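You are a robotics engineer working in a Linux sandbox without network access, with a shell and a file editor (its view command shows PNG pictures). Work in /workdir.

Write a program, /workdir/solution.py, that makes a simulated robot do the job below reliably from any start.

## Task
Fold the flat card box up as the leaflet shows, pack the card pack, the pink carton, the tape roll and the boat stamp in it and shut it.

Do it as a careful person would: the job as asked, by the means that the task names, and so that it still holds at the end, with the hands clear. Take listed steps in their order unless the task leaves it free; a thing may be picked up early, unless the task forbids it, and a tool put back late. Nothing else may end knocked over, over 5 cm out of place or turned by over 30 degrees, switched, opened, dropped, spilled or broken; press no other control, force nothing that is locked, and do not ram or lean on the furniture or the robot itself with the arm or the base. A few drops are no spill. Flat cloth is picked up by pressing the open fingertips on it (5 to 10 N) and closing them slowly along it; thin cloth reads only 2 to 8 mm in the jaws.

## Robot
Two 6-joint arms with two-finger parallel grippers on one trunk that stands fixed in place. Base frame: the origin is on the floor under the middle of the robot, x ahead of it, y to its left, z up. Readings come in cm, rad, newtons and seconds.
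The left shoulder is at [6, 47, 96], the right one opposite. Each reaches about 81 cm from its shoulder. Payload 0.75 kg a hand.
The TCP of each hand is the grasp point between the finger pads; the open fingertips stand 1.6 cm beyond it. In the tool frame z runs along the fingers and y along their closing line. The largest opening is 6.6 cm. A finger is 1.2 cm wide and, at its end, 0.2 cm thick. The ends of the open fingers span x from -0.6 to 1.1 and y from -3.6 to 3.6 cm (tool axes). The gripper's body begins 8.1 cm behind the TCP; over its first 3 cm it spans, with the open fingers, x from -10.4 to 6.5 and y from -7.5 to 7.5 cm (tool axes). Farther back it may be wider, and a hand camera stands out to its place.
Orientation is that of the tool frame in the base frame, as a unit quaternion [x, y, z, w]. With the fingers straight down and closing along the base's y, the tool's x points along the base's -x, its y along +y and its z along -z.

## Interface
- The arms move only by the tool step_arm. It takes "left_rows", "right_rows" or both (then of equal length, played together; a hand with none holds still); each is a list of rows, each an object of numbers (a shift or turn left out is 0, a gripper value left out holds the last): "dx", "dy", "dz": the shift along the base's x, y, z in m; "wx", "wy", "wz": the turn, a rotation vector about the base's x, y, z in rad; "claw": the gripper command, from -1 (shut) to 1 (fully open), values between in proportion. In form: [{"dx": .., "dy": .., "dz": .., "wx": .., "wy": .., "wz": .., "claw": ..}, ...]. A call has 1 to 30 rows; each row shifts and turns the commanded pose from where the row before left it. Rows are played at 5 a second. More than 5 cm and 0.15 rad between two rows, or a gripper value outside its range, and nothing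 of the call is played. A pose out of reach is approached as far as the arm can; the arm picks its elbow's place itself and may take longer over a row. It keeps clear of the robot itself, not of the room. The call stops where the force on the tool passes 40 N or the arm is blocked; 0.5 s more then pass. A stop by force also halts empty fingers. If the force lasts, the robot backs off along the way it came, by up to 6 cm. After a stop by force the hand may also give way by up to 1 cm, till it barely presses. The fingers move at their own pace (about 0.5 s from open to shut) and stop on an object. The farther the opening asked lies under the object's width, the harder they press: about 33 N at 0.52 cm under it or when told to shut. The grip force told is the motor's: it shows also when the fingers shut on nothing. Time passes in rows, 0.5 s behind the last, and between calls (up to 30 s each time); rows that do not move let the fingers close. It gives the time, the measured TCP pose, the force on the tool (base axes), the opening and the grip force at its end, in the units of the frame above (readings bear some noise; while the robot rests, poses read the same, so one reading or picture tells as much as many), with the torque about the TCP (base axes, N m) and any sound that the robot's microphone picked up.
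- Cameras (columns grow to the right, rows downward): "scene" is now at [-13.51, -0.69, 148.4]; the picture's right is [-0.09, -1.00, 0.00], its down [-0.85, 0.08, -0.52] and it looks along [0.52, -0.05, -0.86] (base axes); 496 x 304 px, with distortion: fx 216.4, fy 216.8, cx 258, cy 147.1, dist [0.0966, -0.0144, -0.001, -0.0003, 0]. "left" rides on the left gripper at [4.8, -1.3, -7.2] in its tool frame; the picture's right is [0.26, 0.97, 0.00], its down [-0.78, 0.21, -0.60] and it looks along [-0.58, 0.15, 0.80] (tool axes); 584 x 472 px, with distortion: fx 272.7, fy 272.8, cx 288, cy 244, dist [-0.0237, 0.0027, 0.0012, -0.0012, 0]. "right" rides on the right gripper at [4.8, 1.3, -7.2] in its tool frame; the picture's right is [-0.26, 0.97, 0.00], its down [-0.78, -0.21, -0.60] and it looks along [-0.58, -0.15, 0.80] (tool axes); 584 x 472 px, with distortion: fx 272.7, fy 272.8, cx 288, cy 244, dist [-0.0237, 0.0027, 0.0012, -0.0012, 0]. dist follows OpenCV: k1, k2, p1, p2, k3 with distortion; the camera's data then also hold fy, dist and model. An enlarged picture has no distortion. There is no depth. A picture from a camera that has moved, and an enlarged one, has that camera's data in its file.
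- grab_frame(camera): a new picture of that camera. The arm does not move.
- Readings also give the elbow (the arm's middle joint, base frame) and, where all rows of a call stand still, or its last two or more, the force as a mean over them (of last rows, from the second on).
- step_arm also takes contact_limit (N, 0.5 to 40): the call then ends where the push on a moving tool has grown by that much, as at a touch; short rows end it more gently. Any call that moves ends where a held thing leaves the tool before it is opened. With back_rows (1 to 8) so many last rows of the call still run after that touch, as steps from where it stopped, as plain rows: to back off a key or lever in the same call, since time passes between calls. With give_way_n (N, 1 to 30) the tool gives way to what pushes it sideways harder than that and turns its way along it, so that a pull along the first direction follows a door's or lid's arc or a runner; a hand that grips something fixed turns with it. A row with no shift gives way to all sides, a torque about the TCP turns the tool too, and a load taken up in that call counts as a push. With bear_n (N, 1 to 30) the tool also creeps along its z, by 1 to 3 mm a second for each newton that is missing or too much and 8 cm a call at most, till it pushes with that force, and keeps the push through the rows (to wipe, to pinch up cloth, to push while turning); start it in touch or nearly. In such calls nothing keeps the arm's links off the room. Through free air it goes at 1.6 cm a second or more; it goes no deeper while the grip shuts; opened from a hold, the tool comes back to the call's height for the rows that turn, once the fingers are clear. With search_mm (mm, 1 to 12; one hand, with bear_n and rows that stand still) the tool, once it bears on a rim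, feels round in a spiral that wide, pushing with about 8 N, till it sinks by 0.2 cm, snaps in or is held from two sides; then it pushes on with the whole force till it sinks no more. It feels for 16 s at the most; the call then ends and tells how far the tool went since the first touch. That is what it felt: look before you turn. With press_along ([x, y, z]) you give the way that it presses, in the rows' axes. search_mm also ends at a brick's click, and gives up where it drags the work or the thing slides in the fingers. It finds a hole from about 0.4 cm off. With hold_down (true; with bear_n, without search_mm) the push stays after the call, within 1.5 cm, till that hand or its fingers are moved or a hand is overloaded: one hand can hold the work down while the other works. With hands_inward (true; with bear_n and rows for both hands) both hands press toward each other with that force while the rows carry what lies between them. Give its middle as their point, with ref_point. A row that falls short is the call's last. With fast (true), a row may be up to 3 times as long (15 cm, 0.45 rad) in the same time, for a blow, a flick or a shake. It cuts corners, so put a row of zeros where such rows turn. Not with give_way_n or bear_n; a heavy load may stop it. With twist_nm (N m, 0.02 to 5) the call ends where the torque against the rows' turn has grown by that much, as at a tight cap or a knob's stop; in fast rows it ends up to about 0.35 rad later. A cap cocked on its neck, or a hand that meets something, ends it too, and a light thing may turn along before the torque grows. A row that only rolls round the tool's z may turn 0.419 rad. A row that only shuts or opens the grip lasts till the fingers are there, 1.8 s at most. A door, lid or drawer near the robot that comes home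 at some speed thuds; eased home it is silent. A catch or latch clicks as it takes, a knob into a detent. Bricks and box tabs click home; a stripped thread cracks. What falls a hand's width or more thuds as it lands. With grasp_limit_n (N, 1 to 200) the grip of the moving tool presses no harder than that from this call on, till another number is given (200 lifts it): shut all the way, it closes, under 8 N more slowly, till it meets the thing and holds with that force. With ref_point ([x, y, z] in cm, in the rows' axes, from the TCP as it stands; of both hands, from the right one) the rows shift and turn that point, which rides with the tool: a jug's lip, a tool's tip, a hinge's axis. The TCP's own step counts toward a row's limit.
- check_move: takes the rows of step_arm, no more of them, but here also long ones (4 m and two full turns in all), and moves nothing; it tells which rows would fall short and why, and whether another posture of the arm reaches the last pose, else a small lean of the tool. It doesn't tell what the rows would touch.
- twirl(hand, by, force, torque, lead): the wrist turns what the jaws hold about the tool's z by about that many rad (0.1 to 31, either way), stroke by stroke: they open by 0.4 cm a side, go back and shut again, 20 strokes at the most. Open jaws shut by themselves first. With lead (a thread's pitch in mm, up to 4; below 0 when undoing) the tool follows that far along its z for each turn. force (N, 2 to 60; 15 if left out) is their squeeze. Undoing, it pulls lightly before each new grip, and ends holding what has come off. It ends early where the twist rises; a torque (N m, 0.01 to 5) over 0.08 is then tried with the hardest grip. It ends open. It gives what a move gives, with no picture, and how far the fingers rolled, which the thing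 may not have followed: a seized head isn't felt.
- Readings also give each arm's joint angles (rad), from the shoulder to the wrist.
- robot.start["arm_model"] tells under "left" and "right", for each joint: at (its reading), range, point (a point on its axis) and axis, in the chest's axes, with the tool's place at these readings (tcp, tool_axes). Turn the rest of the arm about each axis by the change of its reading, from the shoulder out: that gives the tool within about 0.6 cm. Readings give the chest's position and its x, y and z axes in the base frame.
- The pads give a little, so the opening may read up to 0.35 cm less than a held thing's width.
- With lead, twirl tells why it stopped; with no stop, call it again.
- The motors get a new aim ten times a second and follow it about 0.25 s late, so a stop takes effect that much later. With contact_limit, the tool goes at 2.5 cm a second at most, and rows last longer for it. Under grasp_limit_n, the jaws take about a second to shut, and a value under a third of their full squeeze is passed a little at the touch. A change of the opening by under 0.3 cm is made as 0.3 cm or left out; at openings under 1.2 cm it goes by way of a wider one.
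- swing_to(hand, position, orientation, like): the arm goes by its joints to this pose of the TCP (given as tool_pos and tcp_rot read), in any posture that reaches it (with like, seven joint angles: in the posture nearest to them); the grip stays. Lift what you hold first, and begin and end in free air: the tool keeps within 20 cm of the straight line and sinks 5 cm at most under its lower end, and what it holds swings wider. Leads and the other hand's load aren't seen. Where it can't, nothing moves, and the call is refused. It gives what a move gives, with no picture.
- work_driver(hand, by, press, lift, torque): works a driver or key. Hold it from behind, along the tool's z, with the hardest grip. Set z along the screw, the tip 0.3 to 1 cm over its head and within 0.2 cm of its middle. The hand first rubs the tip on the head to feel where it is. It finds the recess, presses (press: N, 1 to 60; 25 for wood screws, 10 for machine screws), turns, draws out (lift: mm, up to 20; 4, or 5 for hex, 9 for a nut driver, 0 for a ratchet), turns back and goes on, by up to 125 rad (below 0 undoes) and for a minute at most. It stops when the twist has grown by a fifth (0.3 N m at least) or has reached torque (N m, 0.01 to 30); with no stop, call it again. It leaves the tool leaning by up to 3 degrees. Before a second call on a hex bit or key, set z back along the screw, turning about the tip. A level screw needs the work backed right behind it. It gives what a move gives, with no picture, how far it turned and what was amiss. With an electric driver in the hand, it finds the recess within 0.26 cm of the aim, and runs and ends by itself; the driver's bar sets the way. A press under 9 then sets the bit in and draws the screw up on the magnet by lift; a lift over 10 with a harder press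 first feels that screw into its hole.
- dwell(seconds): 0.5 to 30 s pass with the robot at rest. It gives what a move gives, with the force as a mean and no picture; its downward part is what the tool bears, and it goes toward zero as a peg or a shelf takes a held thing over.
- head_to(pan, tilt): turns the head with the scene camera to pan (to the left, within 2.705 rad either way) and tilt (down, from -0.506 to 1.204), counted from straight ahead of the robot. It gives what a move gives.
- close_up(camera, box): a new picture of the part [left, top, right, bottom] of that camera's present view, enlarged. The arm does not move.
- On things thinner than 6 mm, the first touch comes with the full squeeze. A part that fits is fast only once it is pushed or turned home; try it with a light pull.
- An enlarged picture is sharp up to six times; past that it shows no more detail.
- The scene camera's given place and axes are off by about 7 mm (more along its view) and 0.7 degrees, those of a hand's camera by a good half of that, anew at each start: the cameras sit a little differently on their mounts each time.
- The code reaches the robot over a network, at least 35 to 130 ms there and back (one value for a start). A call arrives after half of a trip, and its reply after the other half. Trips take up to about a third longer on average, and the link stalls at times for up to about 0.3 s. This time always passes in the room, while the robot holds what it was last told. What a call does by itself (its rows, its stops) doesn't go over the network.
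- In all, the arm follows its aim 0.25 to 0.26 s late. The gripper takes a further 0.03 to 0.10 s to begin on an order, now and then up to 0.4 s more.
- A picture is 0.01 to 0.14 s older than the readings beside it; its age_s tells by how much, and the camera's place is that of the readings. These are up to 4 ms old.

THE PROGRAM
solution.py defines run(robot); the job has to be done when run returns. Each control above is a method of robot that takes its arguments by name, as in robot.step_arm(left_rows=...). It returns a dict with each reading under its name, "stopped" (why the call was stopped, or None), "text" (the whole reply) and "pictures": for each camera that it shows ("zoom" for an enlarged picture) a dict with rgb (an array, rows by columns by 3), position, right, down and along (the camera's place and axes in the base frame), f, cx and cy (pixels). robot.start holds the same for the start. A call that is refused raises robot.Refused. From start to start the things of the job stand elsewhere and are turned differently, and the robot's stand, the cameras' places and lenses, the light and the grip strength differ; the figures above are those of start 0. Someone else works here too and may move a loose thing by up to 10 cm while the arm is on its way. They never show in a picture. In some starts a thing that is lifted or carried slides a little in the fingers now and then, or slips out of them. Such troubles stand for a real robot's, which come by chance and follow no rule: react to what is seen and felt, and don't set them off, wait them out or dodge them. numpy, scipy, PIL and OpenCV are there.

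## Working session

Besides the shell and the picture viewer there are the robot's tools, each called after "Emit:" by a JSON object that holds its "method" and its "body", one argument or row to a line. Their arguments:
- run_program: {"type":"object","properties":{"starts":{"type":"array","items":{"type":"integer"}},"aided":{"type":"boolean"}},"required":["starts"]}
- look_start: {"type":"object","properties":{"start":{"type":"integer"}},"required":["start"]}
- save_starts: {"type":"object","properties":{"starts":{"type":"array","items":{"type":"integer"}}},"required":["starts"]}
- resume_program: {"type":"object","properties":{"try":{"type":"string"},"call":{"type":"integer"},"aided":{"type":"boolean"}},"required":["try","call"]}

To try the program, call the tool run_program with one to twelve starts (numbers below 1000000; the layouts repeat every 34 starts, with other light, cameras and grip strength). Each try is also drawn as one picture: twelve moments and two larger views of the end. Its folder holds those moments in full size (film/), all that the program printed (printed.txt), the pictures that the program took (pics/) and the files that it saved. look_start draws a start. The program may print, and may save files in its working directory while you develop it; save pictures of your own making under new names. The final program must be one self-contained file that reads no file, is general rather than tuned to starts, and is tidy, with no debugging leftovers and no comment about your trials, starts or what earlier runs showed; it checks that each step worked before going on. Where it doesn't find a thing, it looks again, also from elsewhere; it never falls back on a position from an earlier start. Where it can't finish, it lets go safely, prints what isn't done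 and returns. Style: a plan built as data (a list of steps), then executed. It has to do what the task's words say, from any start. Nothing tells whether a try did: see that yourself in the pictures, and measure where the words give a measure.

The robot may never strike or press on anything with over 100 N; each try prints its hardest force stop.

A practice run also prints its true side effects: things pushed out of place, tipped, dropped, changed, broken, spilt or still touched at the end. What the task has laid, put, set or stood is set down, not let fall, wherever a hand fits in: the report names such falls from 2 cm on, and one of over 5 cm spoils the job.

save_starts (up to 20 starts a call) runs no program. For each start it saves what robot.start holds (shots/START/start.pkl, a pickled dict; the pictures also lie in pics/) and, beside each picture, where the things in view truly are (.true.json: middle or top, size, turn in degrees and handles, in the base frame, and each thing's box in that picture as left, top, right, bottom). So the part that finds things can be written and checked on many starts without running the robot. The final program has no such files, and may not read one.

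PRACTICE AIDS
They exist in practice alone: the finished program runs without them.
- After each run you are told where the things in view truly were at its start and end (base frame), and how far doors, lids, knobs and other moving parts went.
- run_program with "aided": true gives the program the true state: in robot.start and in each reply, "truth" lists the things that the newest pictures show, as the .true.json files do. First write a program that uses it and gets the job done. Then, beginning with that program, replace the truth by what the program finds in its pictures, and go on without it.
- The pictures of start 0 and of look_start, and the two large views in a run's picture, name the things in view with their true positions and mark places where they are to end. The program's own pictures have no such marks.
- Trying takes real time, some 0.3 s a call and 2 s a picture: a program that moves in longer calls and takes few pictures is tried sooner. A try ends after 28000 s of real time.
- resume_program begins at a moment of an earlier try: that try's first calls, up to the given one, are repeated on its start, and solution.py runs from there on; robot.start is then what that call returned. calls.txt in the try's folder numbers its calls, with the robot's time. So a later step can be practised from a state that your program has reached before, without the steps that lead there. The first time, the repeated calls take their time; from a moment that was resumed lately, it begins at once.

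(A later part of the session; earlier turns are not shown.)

Emit:
{"method": "run_program", "body": {
  "starts": [10,30,19,20,21,22,23,24,25,26,27,28],
  "aided": true
}}

```text
start 10: the program ran to its end; ended at 2181 s after 1166 calls; force stops 7, the hardest at 40 N; side effects: order board was pushed out of place; picture: runs/083_start10/film.png
truly, at the start (base frame, cm): flat card box middle [29.2, 25.7, 74.1], turned -50.0 degrees; card pack middle [51.8, 7.4, 75.7], turned -57.0 degrees; flat card box inside top [29.3, 25.8, 74.3], turned -50.0 degrees; pink carton middle [56.2, -0.4, 75.7], turned -68.0 degrees; tape roll middle [43.2, 3.2, 75.7], turned 119.0 degrees; boat stamp middle [47.4, -4.2, 75.7], turned -51.0 degrees; goods board middle [49.1, 1.9, 74.4], turned -61.0 degrees; flat card box back wall middle [35.9, 31.3, 74.1], turned to -0.0 degrees (shut 90.0, open 0.0); flat card box right front ear middle [29.2, 11.6, 74.1], turned to -0.0 degrees (shut 90.0, open 0.0); flat card box lid middle [42.3, 36.7, 74.1], turned to -0.0 degrees (shut 90.0, open 0.0); flat card box right back ear middle [42.8, 23.1, 74.1], turned to 0.0 degrees (shut 90.0, open 0.0); flat card box left back ear middle [28.9, 39.5, 74.1], turned to 0.0 degrees (shut 90.0, open 0.0); flat card box right lid wing middle [48.8, 29.4, 74.1], turned to 0.0 degrees (shut 90.0, open 0.0); flat card box right side middle [36.2, 17.4, 74.1], turned to 0.0 degrees (shut 90.0, open 0.0); flat card box left lid wing middle [36.2, 44.4, 74.1], turned to 0.0 degrees (shut 90.0, open 0.0); flat card box left side middle [22.2, 33.9, 74.1], turned to 0.0 degrees (shut 90.0, open 0.0)
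truly, at the end (base frame, cm): flat card box middle [38.6, 4.6, 74.1], turned -14.0 degrees; card pack middle [35.2, 4.6, 75.1], turned -14.0 degrees; flat card box inside top [38.6, 4.8, 74.3], turned -14.0 degrees; pink carton middle [55.7, -17.8, 75.7], turned -67.0 degrees; tape roll middle [42.7, -14.3, 75.7], turned 120.0 degrees; boat stamp middle [47.0, -21.7, 75.7], turned -50.0 degrees; flat card box left lid wing middle [34.6, 21.5, 80.6], turned to 94.6 degrees (shut 90.0, open 0.0); flat card box lid flap middle [43.9, 25.4, 83.7], turned to 58.1 degrees (shut 90.0, open 0.0); flat card box lid middle [42.6, 20.0, 79.1], turned to -0.8 degrees (shut 90.0, open 0.0); flat card box left back ear middle [34.1, 12.3, 76.3], turned to 91.3 degrees (shut 90.0, open 0.0); flat card box right lid wing middle [50.2, 17.5, 80.6], turned to 96.8 degrees (shut 90.0, open 0.0); flat card box back wall middle [40.7, 12.9, 75.2], turned to 28.8 degrees (shut 90.0, open 0.0); goods board middle [48.6, -15.6, 74.4], turned -60.0 degrees; flat card box left side middle [30.2, 6.8, 76.3], turned to 88.7 degrees (shut 90.0, open 0.0); card box leaflet middle [56.0, 57.0, 87.3], turned -56.0 degrees; flat card box wall top middle [37.0, -1.5, 78.5], turned to 80.5 degrees (shut 90.0, open 0.0)
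truly, parts that move: flat card box back wall turns from 90 (shut) to 0 (open) degrees: -0 at the start, -0 to 55.4 on the way, 28.8 at the end; flat card box right front ear turns from 90 (shut) to 0 (open) degrees: -0 at the start, -73 to 172 on the way, 89.5 at the end; flat card box lid turns from 90 (shut) to 0 (open) degrees: -0 at the start, -7.2 to 13.6 on the way, -0.8 at the end; flat card box right back ear turns from 90 (shut) to 0 (open) degrees: 0 at the start, -78.8 to 172 on the way, 90.9 at the end; flat card box left back ear turns from 90 (shut) to 0 (open) degrees: 0 at the start, -77.2 to 172 on the way, 91.3 at the end; flat card box right lid wing turns from 90 (shut) to 0 (open) degrees: 0 at the start, -0.1 to 172 on the way, 96.8 at the end; flat card box right side turns from 90 (shut) to 0 (open) degrees: 0 at the start, 0 to 161 on the way, 88.6 at the end; flat card box left lid wing turns from 90 (shut) to 0 (open) degrees: 0 at the start, 0 to 172 on the way, 94.6 at the end
Letting go: the right hand was stopped.
Letting go: the right hand was stopped.
Letting go: the right hand met something on its way.
Letting go: the right hand met something on its way.
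Letting go: the right hand met something on its way.
Letting go: the right hand met something on its way.
Letting go: the right hand met something on its way.
Letting go: the right hand met something on its way.
Letting go: the right hand met something on its way.
Letting go: the right hand met something on its way.
Letting go: the right hand met something on its way.
Letting go: the right hand met something on its way.
Letting go: the right hand met something on its way.
Stopped: it has failed again and again. Not done: pack the pink carton; pack the tape roll; pack the boat stamp; shut the lid; press the lid home; push the box off the board's place; put the board back

start 30: the program ran to its end; ended at 2749 s after 1512 calls; force stops 13, the hardest at 40 N; side effects: order board was pushed out of place; picture: runs/083_start30/film.png
truly, at the start (base frame, cm): flat card box middle [27.9, 27.4, 74.1], turned -41.0 degrees; card pack middle [52.9, 6.5, 75.7], turned -70.0 degrees; flat card box inside top [28.0, 27.6, 74.3], turned -41.0 degrees; pink carton middle [55.3, -2.2, 75.7], turned -81.0 degrees; tape roll middle [43.6, 4.4, 75.7], turned 106.0 degrees; boat stamp middle [45.9, -3.8, 75.7], turned -64.0 degrees; flat card box right back ear middle [41.7, 26.9, 74.1], turned to 0.0 degrees (shut 90.0, open 0.0); flat card box back wall middle [33.7, 34.1, 74.1], turned to -0.0 degrees (shut 90.0, open 0.0); flat card box right lid wing middle [46.7, 34.1, 74.1], turned to 0.0 degrees (shut 90.0, open 0.0); flat card box right side middle [36.0, 20.3, 74.1], turned to 0.0 degrees (shut 90.0, open 0.0); flat card box lid middle [39.1, 40.3, 74.1], turned to -0.0 degrees (shut 90.0, open 0.0); flat card box left back ear middle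 [25.5, 41.1, 74.1], turned to 0.0 degrees (shut 90.0, open 0.0); flat card box lid flap middle [44.3, 46.2, 74.1], turned to 0.0 degrees (shut 90.0, open 0.0); goods board middle [49.0, 1.7, 74.4], turned -74.0 degrees; flat card box left lid wing middle [31.9, 47.0, 74.1], turned to 0.0 degrees (shut 90.0, open 0.0); flat card box right front ear middle [30.0, 13.5, 74.1], turned to -0.0 degrees (shut 90.0, open 0.0)
truly, at the end (base frame, cm): flat card box middle [37.7, 3.9, 74.1], turned -9.0 degrees; card pack middle [34.6, 4.1, 75.1], turned -9.0 degrees; flat card box inside top [37.8, 4.1, 74.3], turned -9.0 degrees; pink carton middle [54.4, -19.3, 75.7], turned -75.0 degrees; tape roll middle [42.1, -14.0, 75.7], turned 112.0 degrees; boat stamp middle [45.3, -22.0, 75.7], turned -58.0 degrees; flat card box lid flap middle [40.9, 25.0, 83.7], turned to 59.3 degrees (shut 90.0, open 0.0); flat card box left lid wing middle [32.1, 20.3, 80.7], turned to 97.2 degrees (shut 90.0, open 0.0); flat card box lid middle [40.1, 19.6, 79.1], turned to -0.7 degrees (shut 90.0, open 0.0); flat card box right lid wing middle [48.0, 17.9, 80.7], turned to 96.4 degrees (shut 90.0, open 0.0); flat card box left back ear middle [32.5, 11.0, 76.3], turned to 91.2 degrees (shut 90.0, open 0.0); goods board middle [47.8, -16.2, 74.4], turned -68.0 degrees; flat card box back wall middle [39.0, 12.4, 75.2], turned to 28.9 degrees (shut 90.0, open 0.0); flat card box wall top middle [36.8, -2.4, 78.5], turned to 82.3 degrees (shut 90.0, open 0.0); flat card box front wall middle [36.7, -2.7, 76.3], turned to 89.4 degrees (shut 90.0, open 0.0); flat card box left front ear middle [30.9, -1.5, 76.4], turned to 89.5 degrees (shut 90.0, open 0.0)
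truly, parts that move: flat card box right back ear turns from 90 (shut) to 0 (open) degrees: 0 at the start, -78.8 to 172 on the way, 90.3 at the end; flat card box back wall turns from 90 (shut) to 0 (open) degrees: -0 at the start, -1.1 to 56.2 on the way, 28.9 at the end; flat card box right lid wing turns from 90 (shut) to 0 (open) degrees: 0 at the start, 0 to 172 on the way, 96.4 at the end; flat card box right side turns from 90 (shut) to 0 (open) degrees: 0 at the start, 0 to 161.1 on the way, 88.7 at the end; flat card box lid turns from 90 (shut) to 0 (open) degrees: -0 at the start, -6.3 to 10.9 on the way, -0.7 at the end; flat card box left back ear turns from 90 (shut) to 0 (open) degrees: 0 at the start, -76.8 to 172.1 on the way, 91.2 at the end; flat card box lid flap turns from 90 (shut) to 0 (open) degrees: 0 at the start, -12.5 to 118.9 on the way, 59.3 at the end; flat card box left lid wing turns from 90 (shut) to 0 (open) degrees: 0 at the start, -0.4 to 172 on the way, 97.2 at the end
Letting go: the hands were stopped.
Letting go: the hands were stopped.
Letting go: the hands were stopped.
Letting go: the right hand was stopped.
Letting go: the left hand was stopped.
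Letting go: the right hand met something on its way.
Letting go: the right hand met something on its way.
Letting go: the right hand met something on its way.
Letting go: the right hand met something on its way.
Letting go: the right hand met something on its way.
Letting go: the right hand met something on its way.
Letting go: the right hand met something on its way.
Stopped: it has failed again and again. Not done: pack the pink carton; pack the tape roll; pack the boat stamp; shut the lid; press the lid home; push the box off the board's place; put the board back

start 19: the program ran to its end; ended at 2233 s after 1200 calls; force stops 2, the hardest at 48 N; side effects: order board was pushed out of place; picture: runs/083_start19/film.png
truly, at the start (base frame, cm): flat card box middle [37.5, 11.1, 74.1], turned -45.0 degrees; card pack middle [57.6, -2.0, 75.7], turned -50.0 degrees; flat card box inside top [37.6, 11.2, 74.3], turned -45.0 degrees; pink carton middle [62.9, -9.3, 75.7], turned -61.0 degrees; tape roll middle [49.6, -7.1, 75.7], turned 126.0 degrees; boat stamp middle [54.6, -14.0, 75.7], turned -44.0 degrees; flat card box front wall middle [31.2, 4.9, 74.1], turned to -0.0 degrees (shut 90.0, open 0.0); flat card box left side middle [29.9, 18.8, 74.1], turned to 0.0 degrees (shut 90.0, open 0.0); flat card box wall top middle [29.4, 3.2, 74.1], turned to -0.0 degrees (shut 90.0, open 0.0); flat card box left front ear middle [23.4, 12.5, 74.1], turned to -0.0 degrees (shut 90.0, open 0.0); flat card box inner wall middle [27.7, 1.5, 74.1], turned to 0.0 degrees (shut 90.0, open 0.0); flat card box back wall middle [43.7, 17.3, 74.1], turned to -0.0 degrees (shut 90.0, open 0.0); flat card box right side middle [45.1, 3.4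, 74.1], turned to 0.0 degrees (shut 90.0, open 0.0); flat card box left back ear middle [36.1, 25.0, 74.1], turned to 0.0 degrees (shut 90.0, open 0.0); flat card box right front ear middle [38.6, -2.9, 74.1], turned to -0.0 degrees (shut 90.0, open 0.0); flat card box right back ear middle [51.3, 9.6, 74.1], turned to 0.0 degrees (shut 90.0, open 0.0)
truly, at the end (base frame, cm): flat card box middle [33.8, 1.3, 74.1], turned -15.0 degrees; card pack middle [30.1, 0.6, 75.1], turned -9.0 degrees; flat card box wall top middle [32.2, -4.9, 78.5], turned to 85.2 degrees (shut 90.0, open 0.0); flat card box left back ear middle [29.4, 9.0, 76.3], turned to 89.2 degrees (shut 90.0, open 0.0); flat card box lid flap middle [32.5, -4.0, 78.3], turned to 90.5 degrees (shut 90.0, open 0.0); flat card box front wall middle [32.1, -5.2, 76.3], turned to 89.3 degrees (shut 90.0, open 0.0); striped hand towel middle [29.0, 66.1, 75.7], its own corners [[32.5, 55.5, 74.3], [21.1, 64.1, 74.1], [29.4, 71.5, 79.1], [36.8, 68.2, 74.1]], 36% lying open; goods board middle [48.5, -14.8, 74.4], turned -56.0 degrees; flat card box inner wall middle [32.3, -4.5, 76.4], turned to 93.8 degrees (shut 90.0, open 0.0); flat card box back wall middle [35.6, 7.9, 76.3], turned to 86.4 degrees (shut 90.0, open 0.0); flat card box left front ear middle [26.4, -3.3, 76.4], turned to 89.5 degrees (shut 90.0, open 0.0); flat card box left lid wing middle [26.4, 3.6, 77.7], turned to 105.1 degrees (shut 90.0, open 0.0); flat card box left side middle [25.4, 3.5, 76.3], turned to 88.8 degrees (shut 90.0, open 0.0); flat card box lid middle [34.0, 2.1, 79.2], turned to 86.3 degrees (shut 90.0, open 0.0); card box leaflet middle [66.0, 40.0, 87.3], turned -45.0 degrees; flat card box right lid wing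 middle [41.7, -0.4, 77.7], turned to 95.4 degrees (shut 90.0, open 0.0)
truly, parts that move: flat card box front wall turns from 90 (shut) to 0 (open) degrees: -0 at the start, -2.4 to 90.9 on the way, 89.3 at the end; flat card box left side turns from 90 (shut) to 0 (open) degrees: 0 at the start, -0.1 to 161.6 on the way, 88.8 at the end; flat card box wall top turns from 90 (shut) to 0 (open) degrees: -0 at the start, -1.5 to 98.7 on the way, 85.2 at the end; flat card box left front ear turns from 90 (shut) to 0 (open) degrees: -0 at the start, -78.9 to 172.1 on the way, 89.5 at the end; flat card box inner wall turns from 90 (shut) to 0 (open) degrees: 0 at the start, -1.5 to 109.3 on the way, 93.8 at the end; flat card box back wall turns from 90 (shut) to 0 (open) degrees: -0 at the start, -0.1 to 90.7 on the way, 86.4 at the end; flat card box right side turns from 90 (shut) to 0 (open) degrees: 0 at the start, 0 to 161.7 on the way, 90 at the end; flat card box left back ear turns from 90 (shut) to 0 (open) degrees: 0 at the start, -78.9 to 172 on the way, 89.2 at the end
Letting go: the right hand was stopped.
Letting go: the right hand was stopped.
Stopped: it has failed again and again. Not done: press the lid home; push the box off the board's place; put the board back

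start 20: the program ran to its end; ended at 2359 s after 1300 calls; force stops 2, the hardest at 40 N; side effects: none; picture: runs/083_start20/film.png
truly, at the start (base frame, cm): flat card box middle [34.3, 13.5, 74.1], turned -45.0 degrees; card pack middle [56.3, -3.9, 75.7], turned -39.0 degrees; flat card box inside top [34.4, 13.7, 74.3], turned -45.0 degrees; pink carton middle [62.9, -10.0, 75.7], turned -50.0 degrees; tape roll middle [49.5, -10.5, 75.7], turned 137.0 degrees; boat stamp middle [55.7, -16.3, 75.7], turned -33.0 degrees; flat card box back wall middle [40.6, 19.8, 74.1], turned to -0.0 degrees (shut 90.0, open 0.0); flat card box right side middle [41.9, 5.9, 74.1], turned to 0.0 degrees (shut 90.0, open 0.0); flat card box right back ear middle [48.1, 12.1, 74.1], turned to 0.0 degrees (shut 90.0, open 0.0); flat card box front wall middle [28.0, 7.3, 74.1], turned to -0.0 degrees (shut 90.0, open 0.0); flat card box lid middle [46.4, 25.6, 74.1], turned to -0.0 degrees (shut 90.0, open 0.0); flat card box left side middle [26.7, 21.2, 74.1], turned to 0.0 degrees (shut 90.0, open 0.0); flat card box right front ear middle [35.5, -0.5, 74.1], turned to -0.0 degrees (shut 90.0, open 0.0); flat card box left back ear middle [32.9, 27.4, 74.1], turned to 0.0 degrees (shut 90.0, open 0.0); flat card box right lid wing middle [53.5, 18.9, 74.1], turned to 0.0 degrees (shut 90.0, open 0.0); flat card box wall top middle [26.3, 5.6, 74.1], turned to -0.0 degrees (shut 90.0, open 0.0)
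truly, at the end (base frame, cm): flat card box middle [35.2, 3.4, 74.1], turned -19.0 degrees; flat card box inside top [35.3, 3.6, 74.3], turned -19.0 degrees; striped hand towel middle [29.0, 66.1, 75.7], its own corners [[32.5, 55.5, 74.3], [21.1, 64.1, 74.1], [29.4, 71.5, 79.1], [36.8, 68.2, 74.1]], 36% lying open; flat card box wall top middle [33.2, -2.6, 78.4], turned to 93.7 degrees (shut 90.0, open 0.0); flat card box back wall middle [37.4, 9.8, 76.3], turned to 87.3 degrees (shut 90.0, open 0.0); flat card box front wall middle [33.1, -2.9, 76.3], turned to 89.3 degrees (shut 90.0, open 0.0); flat card box inner wall middle [33.3, -2.2, 76.3], turned to 85.4 degrees (shut 90.0, open 0.0); flat card box left lid wing middle [27.8, 6.5, 76.5], turned to 95.6 degrees (shut 90.0, open 0.0); flat card box lid flap middle [33.5, -1.8, 76.1], turned to 83.7 degrees (shut 90.0, open 0.0); flat card box left side middle [27.0, 6.2, 76.3], turned to 89.7 degrees (shut 90.0, open 0.0); flat card box left front ear middle [27.6, -0.7, 76.3], turned to 89.5 degrees (shut 90.0, open 0.0); card box leaflet middle [63.8, 43.8, 87.3], turned -43.0 degrees; flat card box lid middle [35.5, 4.1, 78.1], turned to 95.7 degrees (shut 90.0, open 0.0); flat card box right side middle [43.4, 0.6, 76.3], turned to 89.7 degrees (shut 90.0, open 0.0); goods board middle [55.5, -10.0, 74.4], turned -45.0 degrees; flat card box right lid wing middle [43.0, 1.3, 76.5], turned to 95.4 degrees (shut 90.0, open 0.0)
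truly, parts that move: flat card box back wall turns from 90 (shut) to 0 (open) degrees: -0 at the start, -0.4 to 90.7 on the way, 87.3 at the end; flat card box right side turns from 90 (shut) to 0 (open) degrees: 0 at the start, 0 to 161.8 on the way, 89.7 at the end; flat card box right back ear turns from 90 (shut) to 0 (open) degrees: 0 at the start, -78.8 to 172.1 on the way, 89.3 at the end; flat card box front wall turns from 90 (shut) to 0 (open) degrees: -0 at the start, -4 to 90.7 on the way, 89.3 at the end; flat card box lid turns from 90 (shut) to 0 (open) degrees: -0 at the start, -7.9 to 95.8 on the way, 95.7 at the end; flat card box left side turns from 90 (shut) to 0 (open) degrees: 0 at the start, -0.1 to 161.4 on the way, 89.7 at the end; flat card box right front ear turns from 90 (shut) to 0 (open) degrees: -0 at the start, -78.8 to 172 on the way, 89.5 at the end; flat card box left back ear turns from 90 (shut) to 0 (open) degrees: 0 at the start, -78.9 to 172 on the way, 89.4 at the end
Letting go: the right hand was stopped.
Letting go: the box has moved.
Letting go: the right hand was stopped.
The box is folded, packed and shut.

start 21: the program ran to its end; ended at 2271 s after 1206 calls; force stops 2, the hardest at 41 N; side effects: none; picture: runs/083_start21/film.png
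truly, at the start (base frame, cm): flat card box middle [36.4, 12.9, 74.1], turned -41.0 degrees; card pack middle [59.3, -2.1, 75.7], turned -57.0 degrees; flat card box inside top [36.5, 13.0, 74.3], turned -41.0 degrees; pink carton middle [63.7, -9.9, 75.7], turned -68.0 degrees; tape roll middle [50.8, -6.3, 75.7], turned 119.0 degrees; boat stamp middle [54.9, -13.7, 75.7], turned -51.0 degrees; flat card box back wall middle [42.2, 19.6, 74.1], turned to -0.0 degrees (shut 90.0, open 0.0); flat card box left back ear middle [33.9, 26.6, 74.1], turned to 0.0 degrees (shut 90.0, open 0.0); flat card box left side middle [28.2, 20.0, 74.1], turned to 0.0 degrees (shut 90.0, open 0.0); flat card box lid middle [47.6, 25.9, 74.1], turned to -0.0 degrees (shut 90.0, open 0.0); flat card box left lid wing middle [40.3, 32.5, 74.1], turned to 0.0 degrees (shut 90.0, open 0.0); flat card box front wall middle [30.7, 6.2, 74.1], turned to -0.0 degrees (shut 90.0, open 0.0); flat card box right back ear middle [50.3, 12.5, 74.1], turned to 0.0 degrees (shut 90.0, open 0.0); flat card box right side middle [44.6, 5.9, 74.1], turned to 0.0 degrees (shut 90.0, open 0.0); flat card box left front ear middle [22.3, 13.1, 74.1], turned to -0.0 degrees (shut 90.0, open 0.0); flat card box wall top middle [29.0, 4.3, 74.1], turned to -0.0 degrees (shut 90.0, open 0.0)
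truly, at the end (base frame, cm): flat card box middle [35.0, 2.6, 74.1], turned -17.0 degrees; flat card box inside top [35.0, 2.8, 74.3], turned -17.0 degrees; striped hand towel middle [29.0, 66.1, 75.7], its own corners [[32.5, 55.5, 74.3], [21.1, 64.1, 74.1], [29.4, 71.5, 79.1], [36.8, 68.2, 74.1]], 36% lying open; flat card box back wall middle [36.9, 9.1, 76.3], turned to 87.3 degrees (shut 90.0, open 0.0); flat card box wall top middle [33.2, -3.5, 78.5], turned to 83.1 degrees (shut 90.0, open 0.0); flat card box front wall middle [33.1, -3.8, 76.3], turned to 89.4 degrees (shut 90.0, open 0.0); flat card box left lid wing middle [27.4, 5.4, 76.5], turned to 93.5 degrees (shut 90.0, open 0.0); flat card box inner wall middle [33.3, -3.1, 76.4], turned to 95.9 degrees (shut 90.0, open 0.0); flat card box left side middle [26.7, 5.1, 76.3], turned to 89.7 degrees (shut 90.0, open 0.0); flat card box lid flap middle [33.4, -2.7, 76.1], turned to 84.1 degrees (shut 90.0, open 0.0); flat card box left front ear middle [27.5, -1.8, 76.3], turned to 89.5 degrees (shut 90.0, open 0.0); flat card box lid middle [35.2, 3.3, 78.1], turned to 95.4 degrees (shut 90.0, open 0.0); card box leaflet middle [64.7, 44.6, 87.3], turned -45.0 degrees; flat card box right side middle [43.3, 0.1, 76.3], turned to 89.7 degrees (shut 90.0, open 0.0); flat card box right lid wing middle [42.9, 0.8, 76.5], turned to 93.1 degrees (shut 90.0, open 0.0); goods board middle [56.2, -7.6, 74.4], turned -61.0 degrees
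truly, parts that move: flat card box back wall turns from 90 (shut) to 0 (open) degrees: -0 at the start, -0.1 to 90.7 on the way, 87.3 at the end; flat card box left back ear turns from 90 (shut) to 0 (open) degrees: 0 at the start, -77.1 to 172 on the way, 90.2 at the end; flat card box left side turns from 90 (shut) to 0 (open) degrees: 0 at the start, -0.1 to 159.8 on the way, 89.7 at the end; flat card box lid turns from 90 (shut) to 0 (open) degrees: -0 at the start, -8.3 to 95.4 on the way, 95.4 at the end; flat card box left lid wing turns from 90 (shut) to 0 (open) degrees: 0 at the start, 0 to 172 on the way, 93.5 at the end; flat card box front wall turns from 90 (shut) to 0 (open) degrees: -0 at the start, -2.2 to 90.8 on the way, 89.4 at the end; flat card box right back ear turns from 90 (shut) to 0 (open) degrees: 0 at the start, -78.9 to 172 on the way, 89.6 at the end; flat card box right side turns from 90 (shut) to 0 (open) degrees: 0 at the start, 0 to 161.8 on the way, 89.7 at the end
Letting go: the right hand was stopped.
The box is folded, packed and shut.

start 22: the program ran to its end; ended at 2089 s after 1106 calls; force stops 1, the hardest at 40 N; side effects: none; picture: runs/083_start22/film.png
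truly, at the start (base frame, cm): flat card box middle [36.2, 11.9, 74.1], turned -32.0 degrees; card pack middle [58.5, -1.8, 75.7], turned -47.0 degrees; flat card box inside top [36.3, 12.0, 74.3], turned -32.0 degrees; pink carton middle [64.2, -8.7, 75.7], turned -58.0 degrees; tape roll middle [50.8, -7.4, 75.7], turned 129.0 degrees; boat stamp middle [56.2, -14.0, 75.7], turned -41.0 degrees; flat card box left side middle [27.0, 17.7, 74.1], turned to 0.0 degrees (shut 90.0, open 0.0); flat card box front wall middle [31.4, 4.4, 74.1], turned to -0.0 degrees (shut 90.0, open 0.0); flat card box wall top middle [30.1, 2.3, 74.1], turned to -0.0 degrees (shut 90.0, open 0.0); flat card box left front ear middle [22.2, 10.0, 74.1], turned to -0.0 degrees (shut 90.0, open 0.0); flat card box back wall middle [40.9, 19.3, 74.1], turned to -0.0 degrees (shut 90.0, open 0.0); flat card box left back ear middle [31.8, 25.0, 74.1], turned to 0.0 degrees (shut 90.0, open 0.0); flat card box inner wall middle [28.8, 0.2, 74.1], turned to 0.0 degrees (shut 90.0, open 0.0); flat card box right side middle [45.3, 6.1, 74.1], turned to 0.0 degrees (shut 90.0, open 0.0); flat card box right front ear middle [40.5, -1.5, 74.1], turned to -0.0 degrees (shut 90.0, open 0.0); flat card box right back ear middle [50.0, 13.5, 74.1], turned to 0.0 degrees (shut 90.0, open 0.0)
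truly, at the end (base frame, cm): flat card box middle [33.8, 1.5, 74.1], turned -15.0 degrees; flat card box inside top [33.9, 1.7, 74.3], turned -15.0 degrees; flat card box wall top middle [32.1, -4.6, 78.5], turned to 84.8 degrees (shut 90.0, open 0.0); flat card box front wall middle [32.1, -4.9, 76.3], turned to 89.3 degrees (shut 90.0, open 0.0); flat card box inner wall middle [32.2, -4.2, 76.4], turned to 94.2 degrees (shut 90.0, open 0.0); striped hand towel middle [29.0, 66.1, 75.7], its own corners [[32.5, 55.5, 74.3], [21.1, 64.1, 74.1], [29.4, 71.5, 79.1], [36.8, 68.2, 74.1]], 36% lying open; flat card box back wall middle [35.6, 8.1, 76.3], turned to 87.3 degrees (shut 90.0, open 0.0); flat card box lid flap middle [32.4, -3.8, 76.2], turned to 84.2 degrees (shut 90.0, open 0.0); flat card box left front ear middle [26.4, -3.0, 76.3], turned to 89.5 degrees (shut 90.0, open 0.0); flat card box left lid wing middle [26.2, 4.1, 76.6], turned to 95.6 degrees (shut 90.0, open 0.0); flat card box left side middle [25.5, 3.8, 76.3], turned to 89.7 degrees (shut 90.0, open 0.0); flat card box lid middle [34.0, 2.2, 78.2], turned to 95.4 degrees (shut 90.0, open 0.0); flat card box right side middle [42.1, -0.7, 76.3], turned to 91.7 degrees (shut 90.0, open 0.0); card box leaflet middle [67.2, 41.1, 87.3], turned -57.0 degrees; flat card box right lid wing middle [41.7, -0.1, 76.6], turned to 96.8 degrees (shut 90.0, open 0.0); goods board middle [55.8, -8.4, 74.4], turned -52.0 degrees
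truly, parts that move: flat card box left side turns from 90 (shut) to 0 (open) degrees: 0 at the start, -0.1 to 159 on the way, 89.7 at the end; flat card box front wall turns from 90 (shut) to 0 (open) degrees: -0 at the start, -4.5 to 90.6 on the way, 89.3 at the end; flat card box wall top turns from 90 (shut) to 0 (open) degrees: -0 at the start, -1.5 to 101.7 on the way, 84.8 at the end; flat card box left front ear turns from 90 (shut) to 0 (open) degrees: -0 at the start, -76 to 172.1 on the way, 89.5 at the end; flat card box back wall turns from 90 (shut) to 0 (open) degrees: -0 at the start, -1.3 to 90.7 on the way, 87.3 at the end; flat card box left back ear turns from 90 (shut) to 0 (open) degrees: 0 at the start, -76 to 172 on the way, 89.3 at the end; flat card box inner wall turns from 90 (shut) to 0 (open) degrees: 0 at the start, -1.5 to 109.4 on the way, 94.2 at the end; flat card box right side turns from 90 (shut) to 0 (open) degrees: 0 at the start, 0 to 161.5 on the way, 91.7 at the end
The box is folded, packed and shut.

start 23: the program ran to its end; ended at 2025 s after 1018 calls; force stops 1, the hardest at 40 N; side effects: order board was pushed out of place; picture: runs/083_start23/film.png
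truly, at the start (base frame, cm): flat card box middle [35.6, 13.8, 74.1], turned -55.0 degrees; card pack middle [58.4, -1.3, 75.7], turned -49.0 degrees; flat card box inside top [35.8, 13.9, 74.3], turned -55.0 degrees; pink carton middle [63.8, -8.5, 75.7], turned -60.0 degrees; tape roll middle [50.5, -6.7, 75.7], turned 127.0 degrees; boat stamp middle [55.7, -13.4, 75.7], turned -43.0 degrees; flat card box front wall middle [28.4, 8.8, 74.1], turned to -0.0 degrees (shut 90.0, open 0.0); flat card box wall top middle [26.4, 7.3, 74.1], turned to -0.0 degrees (shut 90.0, open 0.0); flat card box inner wall middle [24.4, 5.9, 74.1], turned to 0.0 degrees (shut 90.0, open 0.0); flat card box left front ear middle [22.1, 17.5, 74.1], turned to -0.0 degrees (shut 90.0, open 0.0); flat card box left side middle [29.4, 22.7, 74.1], turned to 0.0 degrees (shut 90.0, open 0.0); flat card box right front ear middle [34.4, -0.2, 74.1], turned to -0.0 degrees (shut 90.0, open 0.0); flat card box right side middle [41.8, 5.0, 74.1], turned to 0.0 degrees (shut 90.0, open 0.0); flat card box back wall middle [42.9, 18.9, 74.1], turned to -0.0 degrees (shut 90.0, open 0.0); flat card box left back ear middle [36.6, 27.7, 74.1], turned to 0.0 degrees (shut 90.0, open 0.0); flat card box right back ear middle [49.0, 10.0, 74.1], turned to 0.0 degrees (shut 90.0, open 0.0)
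truly, at the end (base frame, cm): flat card box middle [34.3, 0.7, 74.1], turned -12.0 degrees; card pack middle [49.6, -8.6, 75.7], turned -70.0 degrees; flat card box inside top [34.3, 0.9, 74.3], turned -12.0 degrees; pink carton middle [53.5, -17.6, 75.7], turned -63.0 degrees; tape roll middle [40.4, -15.0, 75.7], turned 124.0 degrees; boat stamp middle [45.5, -17.6, 76.3], turned -70.0 degrees; flat card box lid flap middle [38.4, 20.6, 84.9], turned to 65.7 degrees (shut 90.0, open 0.0); flat card box left lid wing middle [29.4, 16.8, 81.4], turned to 95.0 degrees (shut 90.0, open 0.0); flat card box lid middle [37.4, 15.8, 79.9], turned to -0.4 degrees (shut 90.0, open 0.0); flat card box right lid wing middle [45.1, 13.5, 81.4], turned to 96.3 degrees (shut 90.0, open 0.0); goods board middle [46.4, -15.8, 74.4], turned -56.0 degrees; flat card box wall top middle [33.0, -5.5, 78.5], turned to 89.0 degrees (shut 90.0, open 0.0); flat card box left back ear middle [29.4, 8.1, 76.3], turned to 92.2 degrees (shut 90.0, open 0.0); flat card box back wall middle [36.0, 9.0, 75.3], turned to 33.4 degrees (shut 90.0, open 0.0); flat card box front wall middle [32.9, -5.8, 76.3], turned to 89.3 degrees (shut 90.0, open 0.0); flat card box inner wall middle [33.0, -5.1, 76.3], turned to 90.1 degrees (shut 90.0, open 0.0)
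truly, parts that move: flat card box front wall turns from 90 (shut) to 0 (open) degrees: -0 at the start, -2.7 to 91 on the way, 89.3 at the end; flat card box wall top turns from 90 (shut) to 0 (open) degrees: -0 at the start, -0.9 to 97.8 on the way, 89 at the end; flat card box inner wall turns from 90 (shut) to 0 (open) degrees: 0 at the start, -1.1 to 109.1 on the way, 90.1 at the end; flat card box left front ear turns from 90 (shut) to 0 (open) degrees: -0 at the start, -75.9 to 172.1 on the way, 89.5 at the end; flat card box left side turns from 90 (shut) to 0 (open) degrees: 0 at the start, -0.1 to 159.1 on the way, 89 at the end; flat card box right front ear turns from 90 (shut) to 0 (open) degrees: -0 at the start, -78.9 to 172 on the way, 89.5 at the end; flat card box right side turns from 90 (shut) to 0 (open) degrees: 0 at the start, 0 to 161.7 on the way, 89 at the end; flat card box back wall turns from 90 (shut) to 0 (open) degrees: -0 at the start, -0.1 to 58.1 on the way, 33.4 at the end
Letting go: the card pack isn't where it should be.
Letting go: the card pack isn't where it should be.
Letting go: the card pack isn't where it should be.
Letting go: the card pack isn't where it should be.
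Letting go: the card pack isn't where it should be.
Letting go: the card pack isn't where it should be.
Stopped: it has failed again and again. Not done: pack the card pack; pack the pink carton; pack the tape roll; pack the boat stamp; shut the lid; press the lid home; push the box off the board's place; put the board back

start 24: the program ran to its end; ended at 2012 s after 1074 calls; force stops 1, the hardest at 47 N; side effects: none; picture: runs/083_start24/film.png
truly, at the start (base frame, cm): flat card box middle [33.8, 13.6, 74.1], turned -44.0 degrees; card pack middle [58.9, -4.8, 75.7], turned -47.0 degrees; flat card box inside top [33.9, 13.8, 74.3], turned -44.0 degrees; pink carton middle [64.6, -11.7, 75.7], turned -58.0 degrees; tape roll middle [51.2, -10.4, 75.7], turned 129.0 degrees; boat stamp middle [56.6, -17.0, 75.7], turned -41.0 degrees; goods board middle [57.2, -10.6, 74.4], turned -51.0 degrees; flat card box front wall middle [27.7, 7.2, 74.1], turned to -0.0 degrees (shut 90.0, open 0.0); flat card box left side middle [26.0, 21.1, 74.1], turned to 0.0 degrees (shut 90.0, open 0.0); flat card box back wall middle [39.9, 20.0, 74.1], turned to -0.0 degrees (shut 90.0, open 0.0); flat card box wall top middle [26.0, 5.4, 74.1], turned to -0.0 degrees (shut 90.0, open 0.0); flat card box right front ear middle [35.4, -0.4, 74.1], turned to -0.0 degrees (shut 90.0, open 0.0); flat card box left front ear middle [19.8, 14.5, 74.1], turned to -0.0 degrees (shut 90.0, open 0.0); flat card box right side middle [41.7, 6.2, 74.1], turned to 0.0 degrees (shut 90.0, open 0.0); flat card box left back ear middle [32.1, 27.4, 74.1], turned to 0.0 degrees (shut 90.0, open 0.0); flat card box inner wall middle [24.3, 3.7, 74.1], turned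 to 0.0 degrees (shut 90.0, open 0.0)
truly, at the end (base frame, cm): flat card box middle [34.4, 1.4, 74.1], turned -8.0 degrees; flat card box inside top [34.4, 1.5, 74.3], turned -8.0 degrees; flat card box wall top middle [33.4, -4.9, 78.5], turned to 89.8 degrees (shut 90.0, open 0.0); flat card box front wall middle [33.4, -5.2, 76.3], turned to 89.3 degrees (shut 90.0, open 0.0); flat card box left front ear middle [27.6, -4.0, 76.3], turned to 89.5 degrees (shut 90.0, open 0.0); flat card box inner wall middle [33.5, -4.5, 76.3], turned to 89.3 degrees (shut 90.0, open 0.0); flat card box lid flap middle [33.6, -4.1, 76.1], turned to 83.8 degrees (shut 90.0, open 0.0); striped hand towel middle [29.0, 66.1, 75.7], its own corners [[32.5, 55.5, 74.3], [21.1, 64.1, 74.1], [29.4, 71.5, 79.1], [36.8, 68.2, 74.1]], 36% lying open; flat card box back wall middle [35.3, 8.1, 76.3], turned to 87.3 degrees (shut 90.0, open 0.0); card box leaflet middle [65.2, 42.6, 87.3], turned -48.0 degrees; flat card box lid middle [34.5, 2.1, 78.1], turned to 95.7 degrees (shut 90.0, open 0.0); flat card box left lid wing middle [26.5, 3.1, 76.5], turned to 95.0 degrees (shut 90.0, open 0.0); flat card box left side middle [25.8, 2.6, 76.3], turned to 89.7 degrees (shut 90.0, open 0.0); flat card box right side middle [42.9, 0.1, 76.3], turned to 89.7 degrees (shut 90.0, open 0.0); flat card box right lid wing middle [42.6, 0.7, 76.5], turned to 87.5 degrees (shut 90.0, open 0.0); goods board middle [56.7, -11.0, 74.4], turned -54.0 degrees
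truly, parts that move: flat card box front wall turns from 90 (shut) to 0 (open) degrees: -0 at the start, -3.1 to 90.8 on the way, 89.3 at the end; flat card box left side turns from 90 (shut) to 0 (open) degrees: 0 at the start, 0 to 161.7 on the way, 89.7 at the end; flat card box back wall turns from 90 (shut) to 0 (open) degrees: -0 at the start, -0 to 90.6 on the way, 87.3 at the end; flat card box wall top turns from 90 (shut) to 0 (open) degrees: -0 at the start, -1.2 to 97.9 on the way, 89.8 at the end; flat card box right front ear turns from 90 (shut) to 0 (open) degrees: -0 at the start, -78.8 to 172 on the way, 89.5 at the end; flat card box left front ear turns from 90 (shut) to 0 (open) degrees: -0 at the start, -78.8 to 172 on the way, 89.5 at the end; flat card box right side turns from 90 (shut) to 0 (open) degrees: 0 at the start, 0 to 161.9 on the way, 89.7 at the end; flat card box left back ear turns from 90 (shut) to 0 (open) degrees: 0 at the start, -78.8 to 172 on the way, 89.5 at the end
Letting go: the right hand was stopped.
The box is folded, packed and shut.

start 25: the program ran to its end; ended at 2164 s after 1207 calls; force stops 1, the hardest at 42 N; side effects: none; picture: runs/083_start25/film.png
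truly, at the start (base frame, cm): flat card box middle [35.8, 12.9, 74.1], turned -54.0 degrees; card pack middle [57.8, -1.5, 75.7], turned -43.0 degrees; flat card box inside top [36.0, 13.0, 74.3], turned -54.0 degrees; pink carton middle [64.0, -8.0, 75.7], turned -54.0 degrees; tape roll middle [50.6, -7.7, 75.7], turned 133.0 degrees; boat stamp middle [56.4, -13.9, 75.7], turned -37.0 degrees; flat card box left back ear middle [36.6, 26.7, 74.1], turned to 0.0 degrees (shut 90.0, open 0.0); flat card box back wall middle [43.0, 18.0, 74.1], turned to -0.0 degrees (shut 90.0, open 0.0); flat card box left side middle [29.5, 21.6, 74.1], turned to 0.0 degrees (shut 90.0, open 0.0); flat card box left lid wing middle [44.2, 31.0, 74.1], turned to 0.0 degrees (shut 90.0, open 0.0); flat card box lid middle [49.7, 22.9, 74.1], turned to -0.0 degrees (shut 90.0, open 0.0); flat card box left front ear middle [22.2, 16.3, 74.1], turned to -0.0 degrees (shut 90.0, open 0.0); flat card box front wall middle [28.7, 7.7, 74.1], turned to -0.0 degrees (shut 90.0, open 0.0); flat card box right back ear middle [49.2, 9.3, 74.1], turned to 0.0 degrees (shut 90.0, open 0.0); flat card box right side middle [42.2, 4.1, 74.1], turned to 0.0 degrees (shut 90.0, open 0.0); flat card box wall top middle [26.7, 6.2, 74.1], turned to -0.0 degrees (shut 90.0, open 0.0)
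truly, at the end (base frame, cm): flat card box middle [34.0, 0.7, 74.1], turned -14.0 degrees; flat card box inside top [34.0, 0.8, 74.3], turned -14.0 degrees; flat card box wall top middle [32.5, -5.5, 78.5], turned to 83.3 degrees (shut 90.0, open 0.0); flat card box front wall middle [32.4, -5.8, 76.3], turned to 89.3 degrees (shut 90.0, open 0.0); flat card box inner wall middle [32.5, -5.1, 76.4], turned to 95.7 degrees (shut 90.0, open 0.0); flat card box lid flap middle [32.7, -4.7, 76.1], turned to 83.8 degrees (shut 90.0, open 0.0); flat card box left front ear middle [26.7, -4.1, 76.3], turned to 89.5 degrees (shut 90.0, open 0.0); flat card box back wall middle [35.6, 7.2, 76.3], turned to 87.3 degrees (shut 90.0, open 0.0); striped hand towel middle [29.0, 66.1, 75.7], its own corners [[32.5, 55.5, 74.3], [21.1, 64.1, 74.1], [29.4, 71.5, 79.1], [36.8, 68.2, 74.1]], 36% lying open; flat card box left lid wing middle [26.3, 3.1, 76.5], turned to 95.6 degrees (shut 90.0, open 0.0); flat card box left side middle [25.5, 2.7, 76.3], turned to 89.9 degrees (shut 90.0, open 0.0); flat card box lid middle [34.1, 1.3, 78.1], turned to 95.7 degrees (shut 90.0, open 0.0); flat card box right side middle [42.4, -1.4, 76.3], turned to 89.7 degrees (shut 90.0, open 0.0); flat card box right lid wing middle [41.9, -0.7, 76.5], turned to 95.8 degrees (shut 90.0, open 0.0); card box leaflet middle [67.8, 40.8, 87.3], turned -35.0 degrees; goods board middle [56.4, -8.3, 74.4], turned -49.0 degrees
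truly, parts that move: flat card box left back ear turns from 90 (shut) to 0 (open) degrees: 0 at the start, -66.1 to 172 on the way, 89.4 at the end; flat card box back wall turns from 90 (shut) to 0 (open) degrees: -0 at the start, -0.1 to 90.6 on the way, 87.3 at the end; flat card box left side turns from 90 (shut) to 0 (open) degrees: 0 at the start, -0.1 to 159.6 on the way, 89.9 at the end; flat card box left lid wing turns from 90 (shut) to 0 (open) degrees: 0 at the start, 0 to 172 on the way, 95.6 at the end; flat card box lid turns from 90 (shut) to 0 (open) degrees: -0 at the start, -4.4 to 95.8 on the way, 95.7 at the end; flat card box left front ear turns from 90 (shut) to 0 (open) degrees: -0 at the start, -74.7 to 172.1 on the way, 89.5 at the end; flat card box front wall turns from 90 (shut) to 0 (open) degrees: -0 at the start, -3.2 to 90.6 on the way, 89.3 at the end; flat card box right back ear turns from 90 (shut) to 0 (open) degrees: 0 at the start, -78.9 to 172 on the way, 89.4 at the end
Letting go: the right hand was stopped.
Letting go: the boat stamp isn't where it should be.
The box is folded, packed and shut.

start 26: the program ran to its end; ended at 2101 s after 1129 calls; force stops 1, the hardest at 40 N; side effects: none; picture: runs/083_start26/film.png
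truly, at the start (base frame, cm): flat card box middle [36.9, 11.5, 74.1], turned -33.0 degrees; card pack middle [57.5, -1.4, 75.7], turned -46.0 degrees; flat card box inside top [37.0, 11.6, 74.3], turned -33.0 degrees; pink carton middle [63.3, -8.2, 75.7], turned -57.0 degrees; tape roll middle [49.9, -7.1, 75.7], turned 130.0 degrees; boat stamp middle [55.4, -13.6, 75.7], turned -40.0 degrees; flat card box left side middle [27.8, 17.3, 74.1], turned to 0.0 degrees (shut 90.0, open 0.0); flat card box front wall middle [32.1, 4.0, 74.1], turned to -0.0 degrees (shut 90.0, open 0.0); flat card box left front ear middle [22.9, 9.7, 74.1], turned to -0.0 degrees (shut 90.0, open 0.0); flat card box wall top middle [30.8, 2.0, 74.1], turned to -0.0 degrees (shut 90.0, open 0.0); flat card box back wall middle [41.6, 18.9, 74.1], turned to -0.0 degrees (shut 90.0, open 0.0); flat card box left back ear middle [32.5, 24.7, 74.1], turned to 0.0 degrees (shut 90.0, open 0.0); flat card box inner wall middle [29.5, -0.1, 74.1], turned to 0.0 degrees (shut 90.0, open 0.0); flat card box right side middle [46.0, 5.6, 74.1], turned to 0.0 degrees (shut 90.0, open 0.0); flat card box right front ear middle [41.1, -2.0, 74.1], turned to -0.0 degrees (shut 90.0, open 0.0); flat card box right back ear middle [50.7, 13.0, 74.1], turned to 0.0 degrees (shut 90.0, open 0.0)
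truly, at the end (base frame, cm): flat card box middle [33.2, -0.1, 74.1], turned -9.0 degrees; flat card box inside top [33.2, 0.0, 74.3], turned -9.0 degrees; flat card box wall top middle [32.2, -6.4, 78.5], turned to 87.1 degrees (shut 90.0, open 0.0); flat card box front wall middle [32.1, -6.7, 76.3], turned to 89.3 degrees (shut 90.0, open 0.0); flat card box inner wall middle [32.2, -6.0, 76.4], turned to 92.0 degrees (shut 90.0, open 0.0); flat card box left front ear middle [26.3, -5.4, 76.3], turned to 89.5 degrees (shut 90.0, open 0.0); flat card box lid flap middle [32.3, -5.6, 76.1], turned to 83.8 degrees (shut 90.0, open 0.0); striped hand towel middle [29.0, 66.1, 75.7], its own corners [[32.5, 55.5, 74.3], [21.1, 64.1, 74.1], [29.4, 71.5, 79.1], [36.8, 68.2, 74.1]], 36% lying open; flat card box back wall middle [34.3, 6.6, 76.3], turned to 87.3 degrees (shut 90.0, open 0.0); flat card box lid middle [33.3, 0.6, 78.1], turned to 95.7 degrees (shut 90.0, open 0.0); card box leaflet middle [63.8, 41.8, 87.3], turned -48.0 degrees; flat card box right side middle [41.7, -1.5, 76.3], turned to 89.7 degrees (shut 90.0, open 0.0); flat card box left side middle [24.6, 1.3, 76.3], turned to 90.2 degrees (shut 90.0, open 0.0); flat card box right lid wing middle [41.2, -0.9, 76.5], turned to 95.5 degrees (shut 90.0, open 0.0); flat card box left lid wing middle [25.3, 1.7, 76.5], turned to 94.1 degrees (shut 90.0, open 0.0); goods board middle [55.8, -7.5, 74.4], turned -56.0 degrees
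truly, parts that move: flat card box left side turns from 90 (shut) to 0 (open) degrees: 0 at the start, 0 to 159.8 on the way, 90.2 at the end; flat card box front wall turns from 90 (shut) to 0 (open) degrees: -0 at the start, -2 to 90.8 on the way, 89.3 at the end; flat card box left front ear turns from 90 (shut) to 0 (open) degrees: -0 at the start, -77.2 to 172 on the way, 89.5 at the end; flat card box wall top turns from 90 (shut) to 0 (open) degrees: -0 at the start, -1.5 to 98.5 on the way, 87.1 at the end; flat card box back wall turns from 90 (shut) to 0 (open) degrees: -0 at the start, -0.2 to 90.6 on the way, 87.3 at the end; flat card box left back ear turns from 90 (shut) to 0 (open) degrees: 0 at the start, -77.2 to 172 on the way, 89.4 at the end; flat card box inner wall turns from 90 (shut) to 0 (open) degrees: 0 at the start, -1.5 to 109.4 on the way, 92 at the end; flat card box right side turns from 90 (shut) to 0 (open) degrees: 0 at the start, 0 to 161.6 on the way, 89.7 at the end
The box is folded, packed and shut.

start 27: the program ran to its end; ended at 2034 s after 1106 calls; force stops 0; side effects: none; picture: runs/083_start27/film.png
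truly, at the start (base frame, cm): flat card box middle [34.4, 14.5, 74.1], turned -21.0 degrees; card pack middle [58.3, -4.7, 75.7], turned -44.0 degrees; flat card box inside top [34.5, 14.6, 74.3], turned -21.0 degrees; pink carton middle [64.4, -11.4, 75.7], turned -55.0 degrees; tape roll middle [50.9, -10.7, 75.7], turned 132.0 degrees; boat stamp middle [56.6, -17.0, 75.7], turned -38.0 degrees; flat card box front wall middle [31.3, 6.2, 74.1], turned to -0.0 degrees (shut 90.0, open 0.0); flat card box wall top middle [30.4, 3.9, 74.1], turned to -0.0 degrees (shut 90.0, open 0.0); flat card box inner wall middle [29.5, 1.6, 74.1], turned to 0.0 degrees (shut 90.0, open 0.0); flat card box right front ear middle [41.3, 2.2, 74.1], turned to -0.0 degrees (shut 90.0, open 0.0); flat card box right side middle [44.5, 10.6, 74.1], turned to 0.0 degrees (shut 90.0, open 0.0); flat card box left front ear middle [21.1, 9.9, 74.1], turned to -0.0 degrees (shut 90.0, open 0.0); flat card box left side middle [24.3, 18.3, 74.1], turned to 0.0 degrees (shut 90.0, open 0.0); flat card box back wall middle [37.5, 22.7, 74.1], turned to -0.0 degrees (shut 90.0, open 0.0); flat card box right back ear middle [47.6, 18.8, 74.1], turned to 0.0 degrees (shut 90.0, open 0.0); flat card box left back ear middle [27.4, 26.5, 74.1], turned to 0.0 degrees (shut 90.0, open 0.0)
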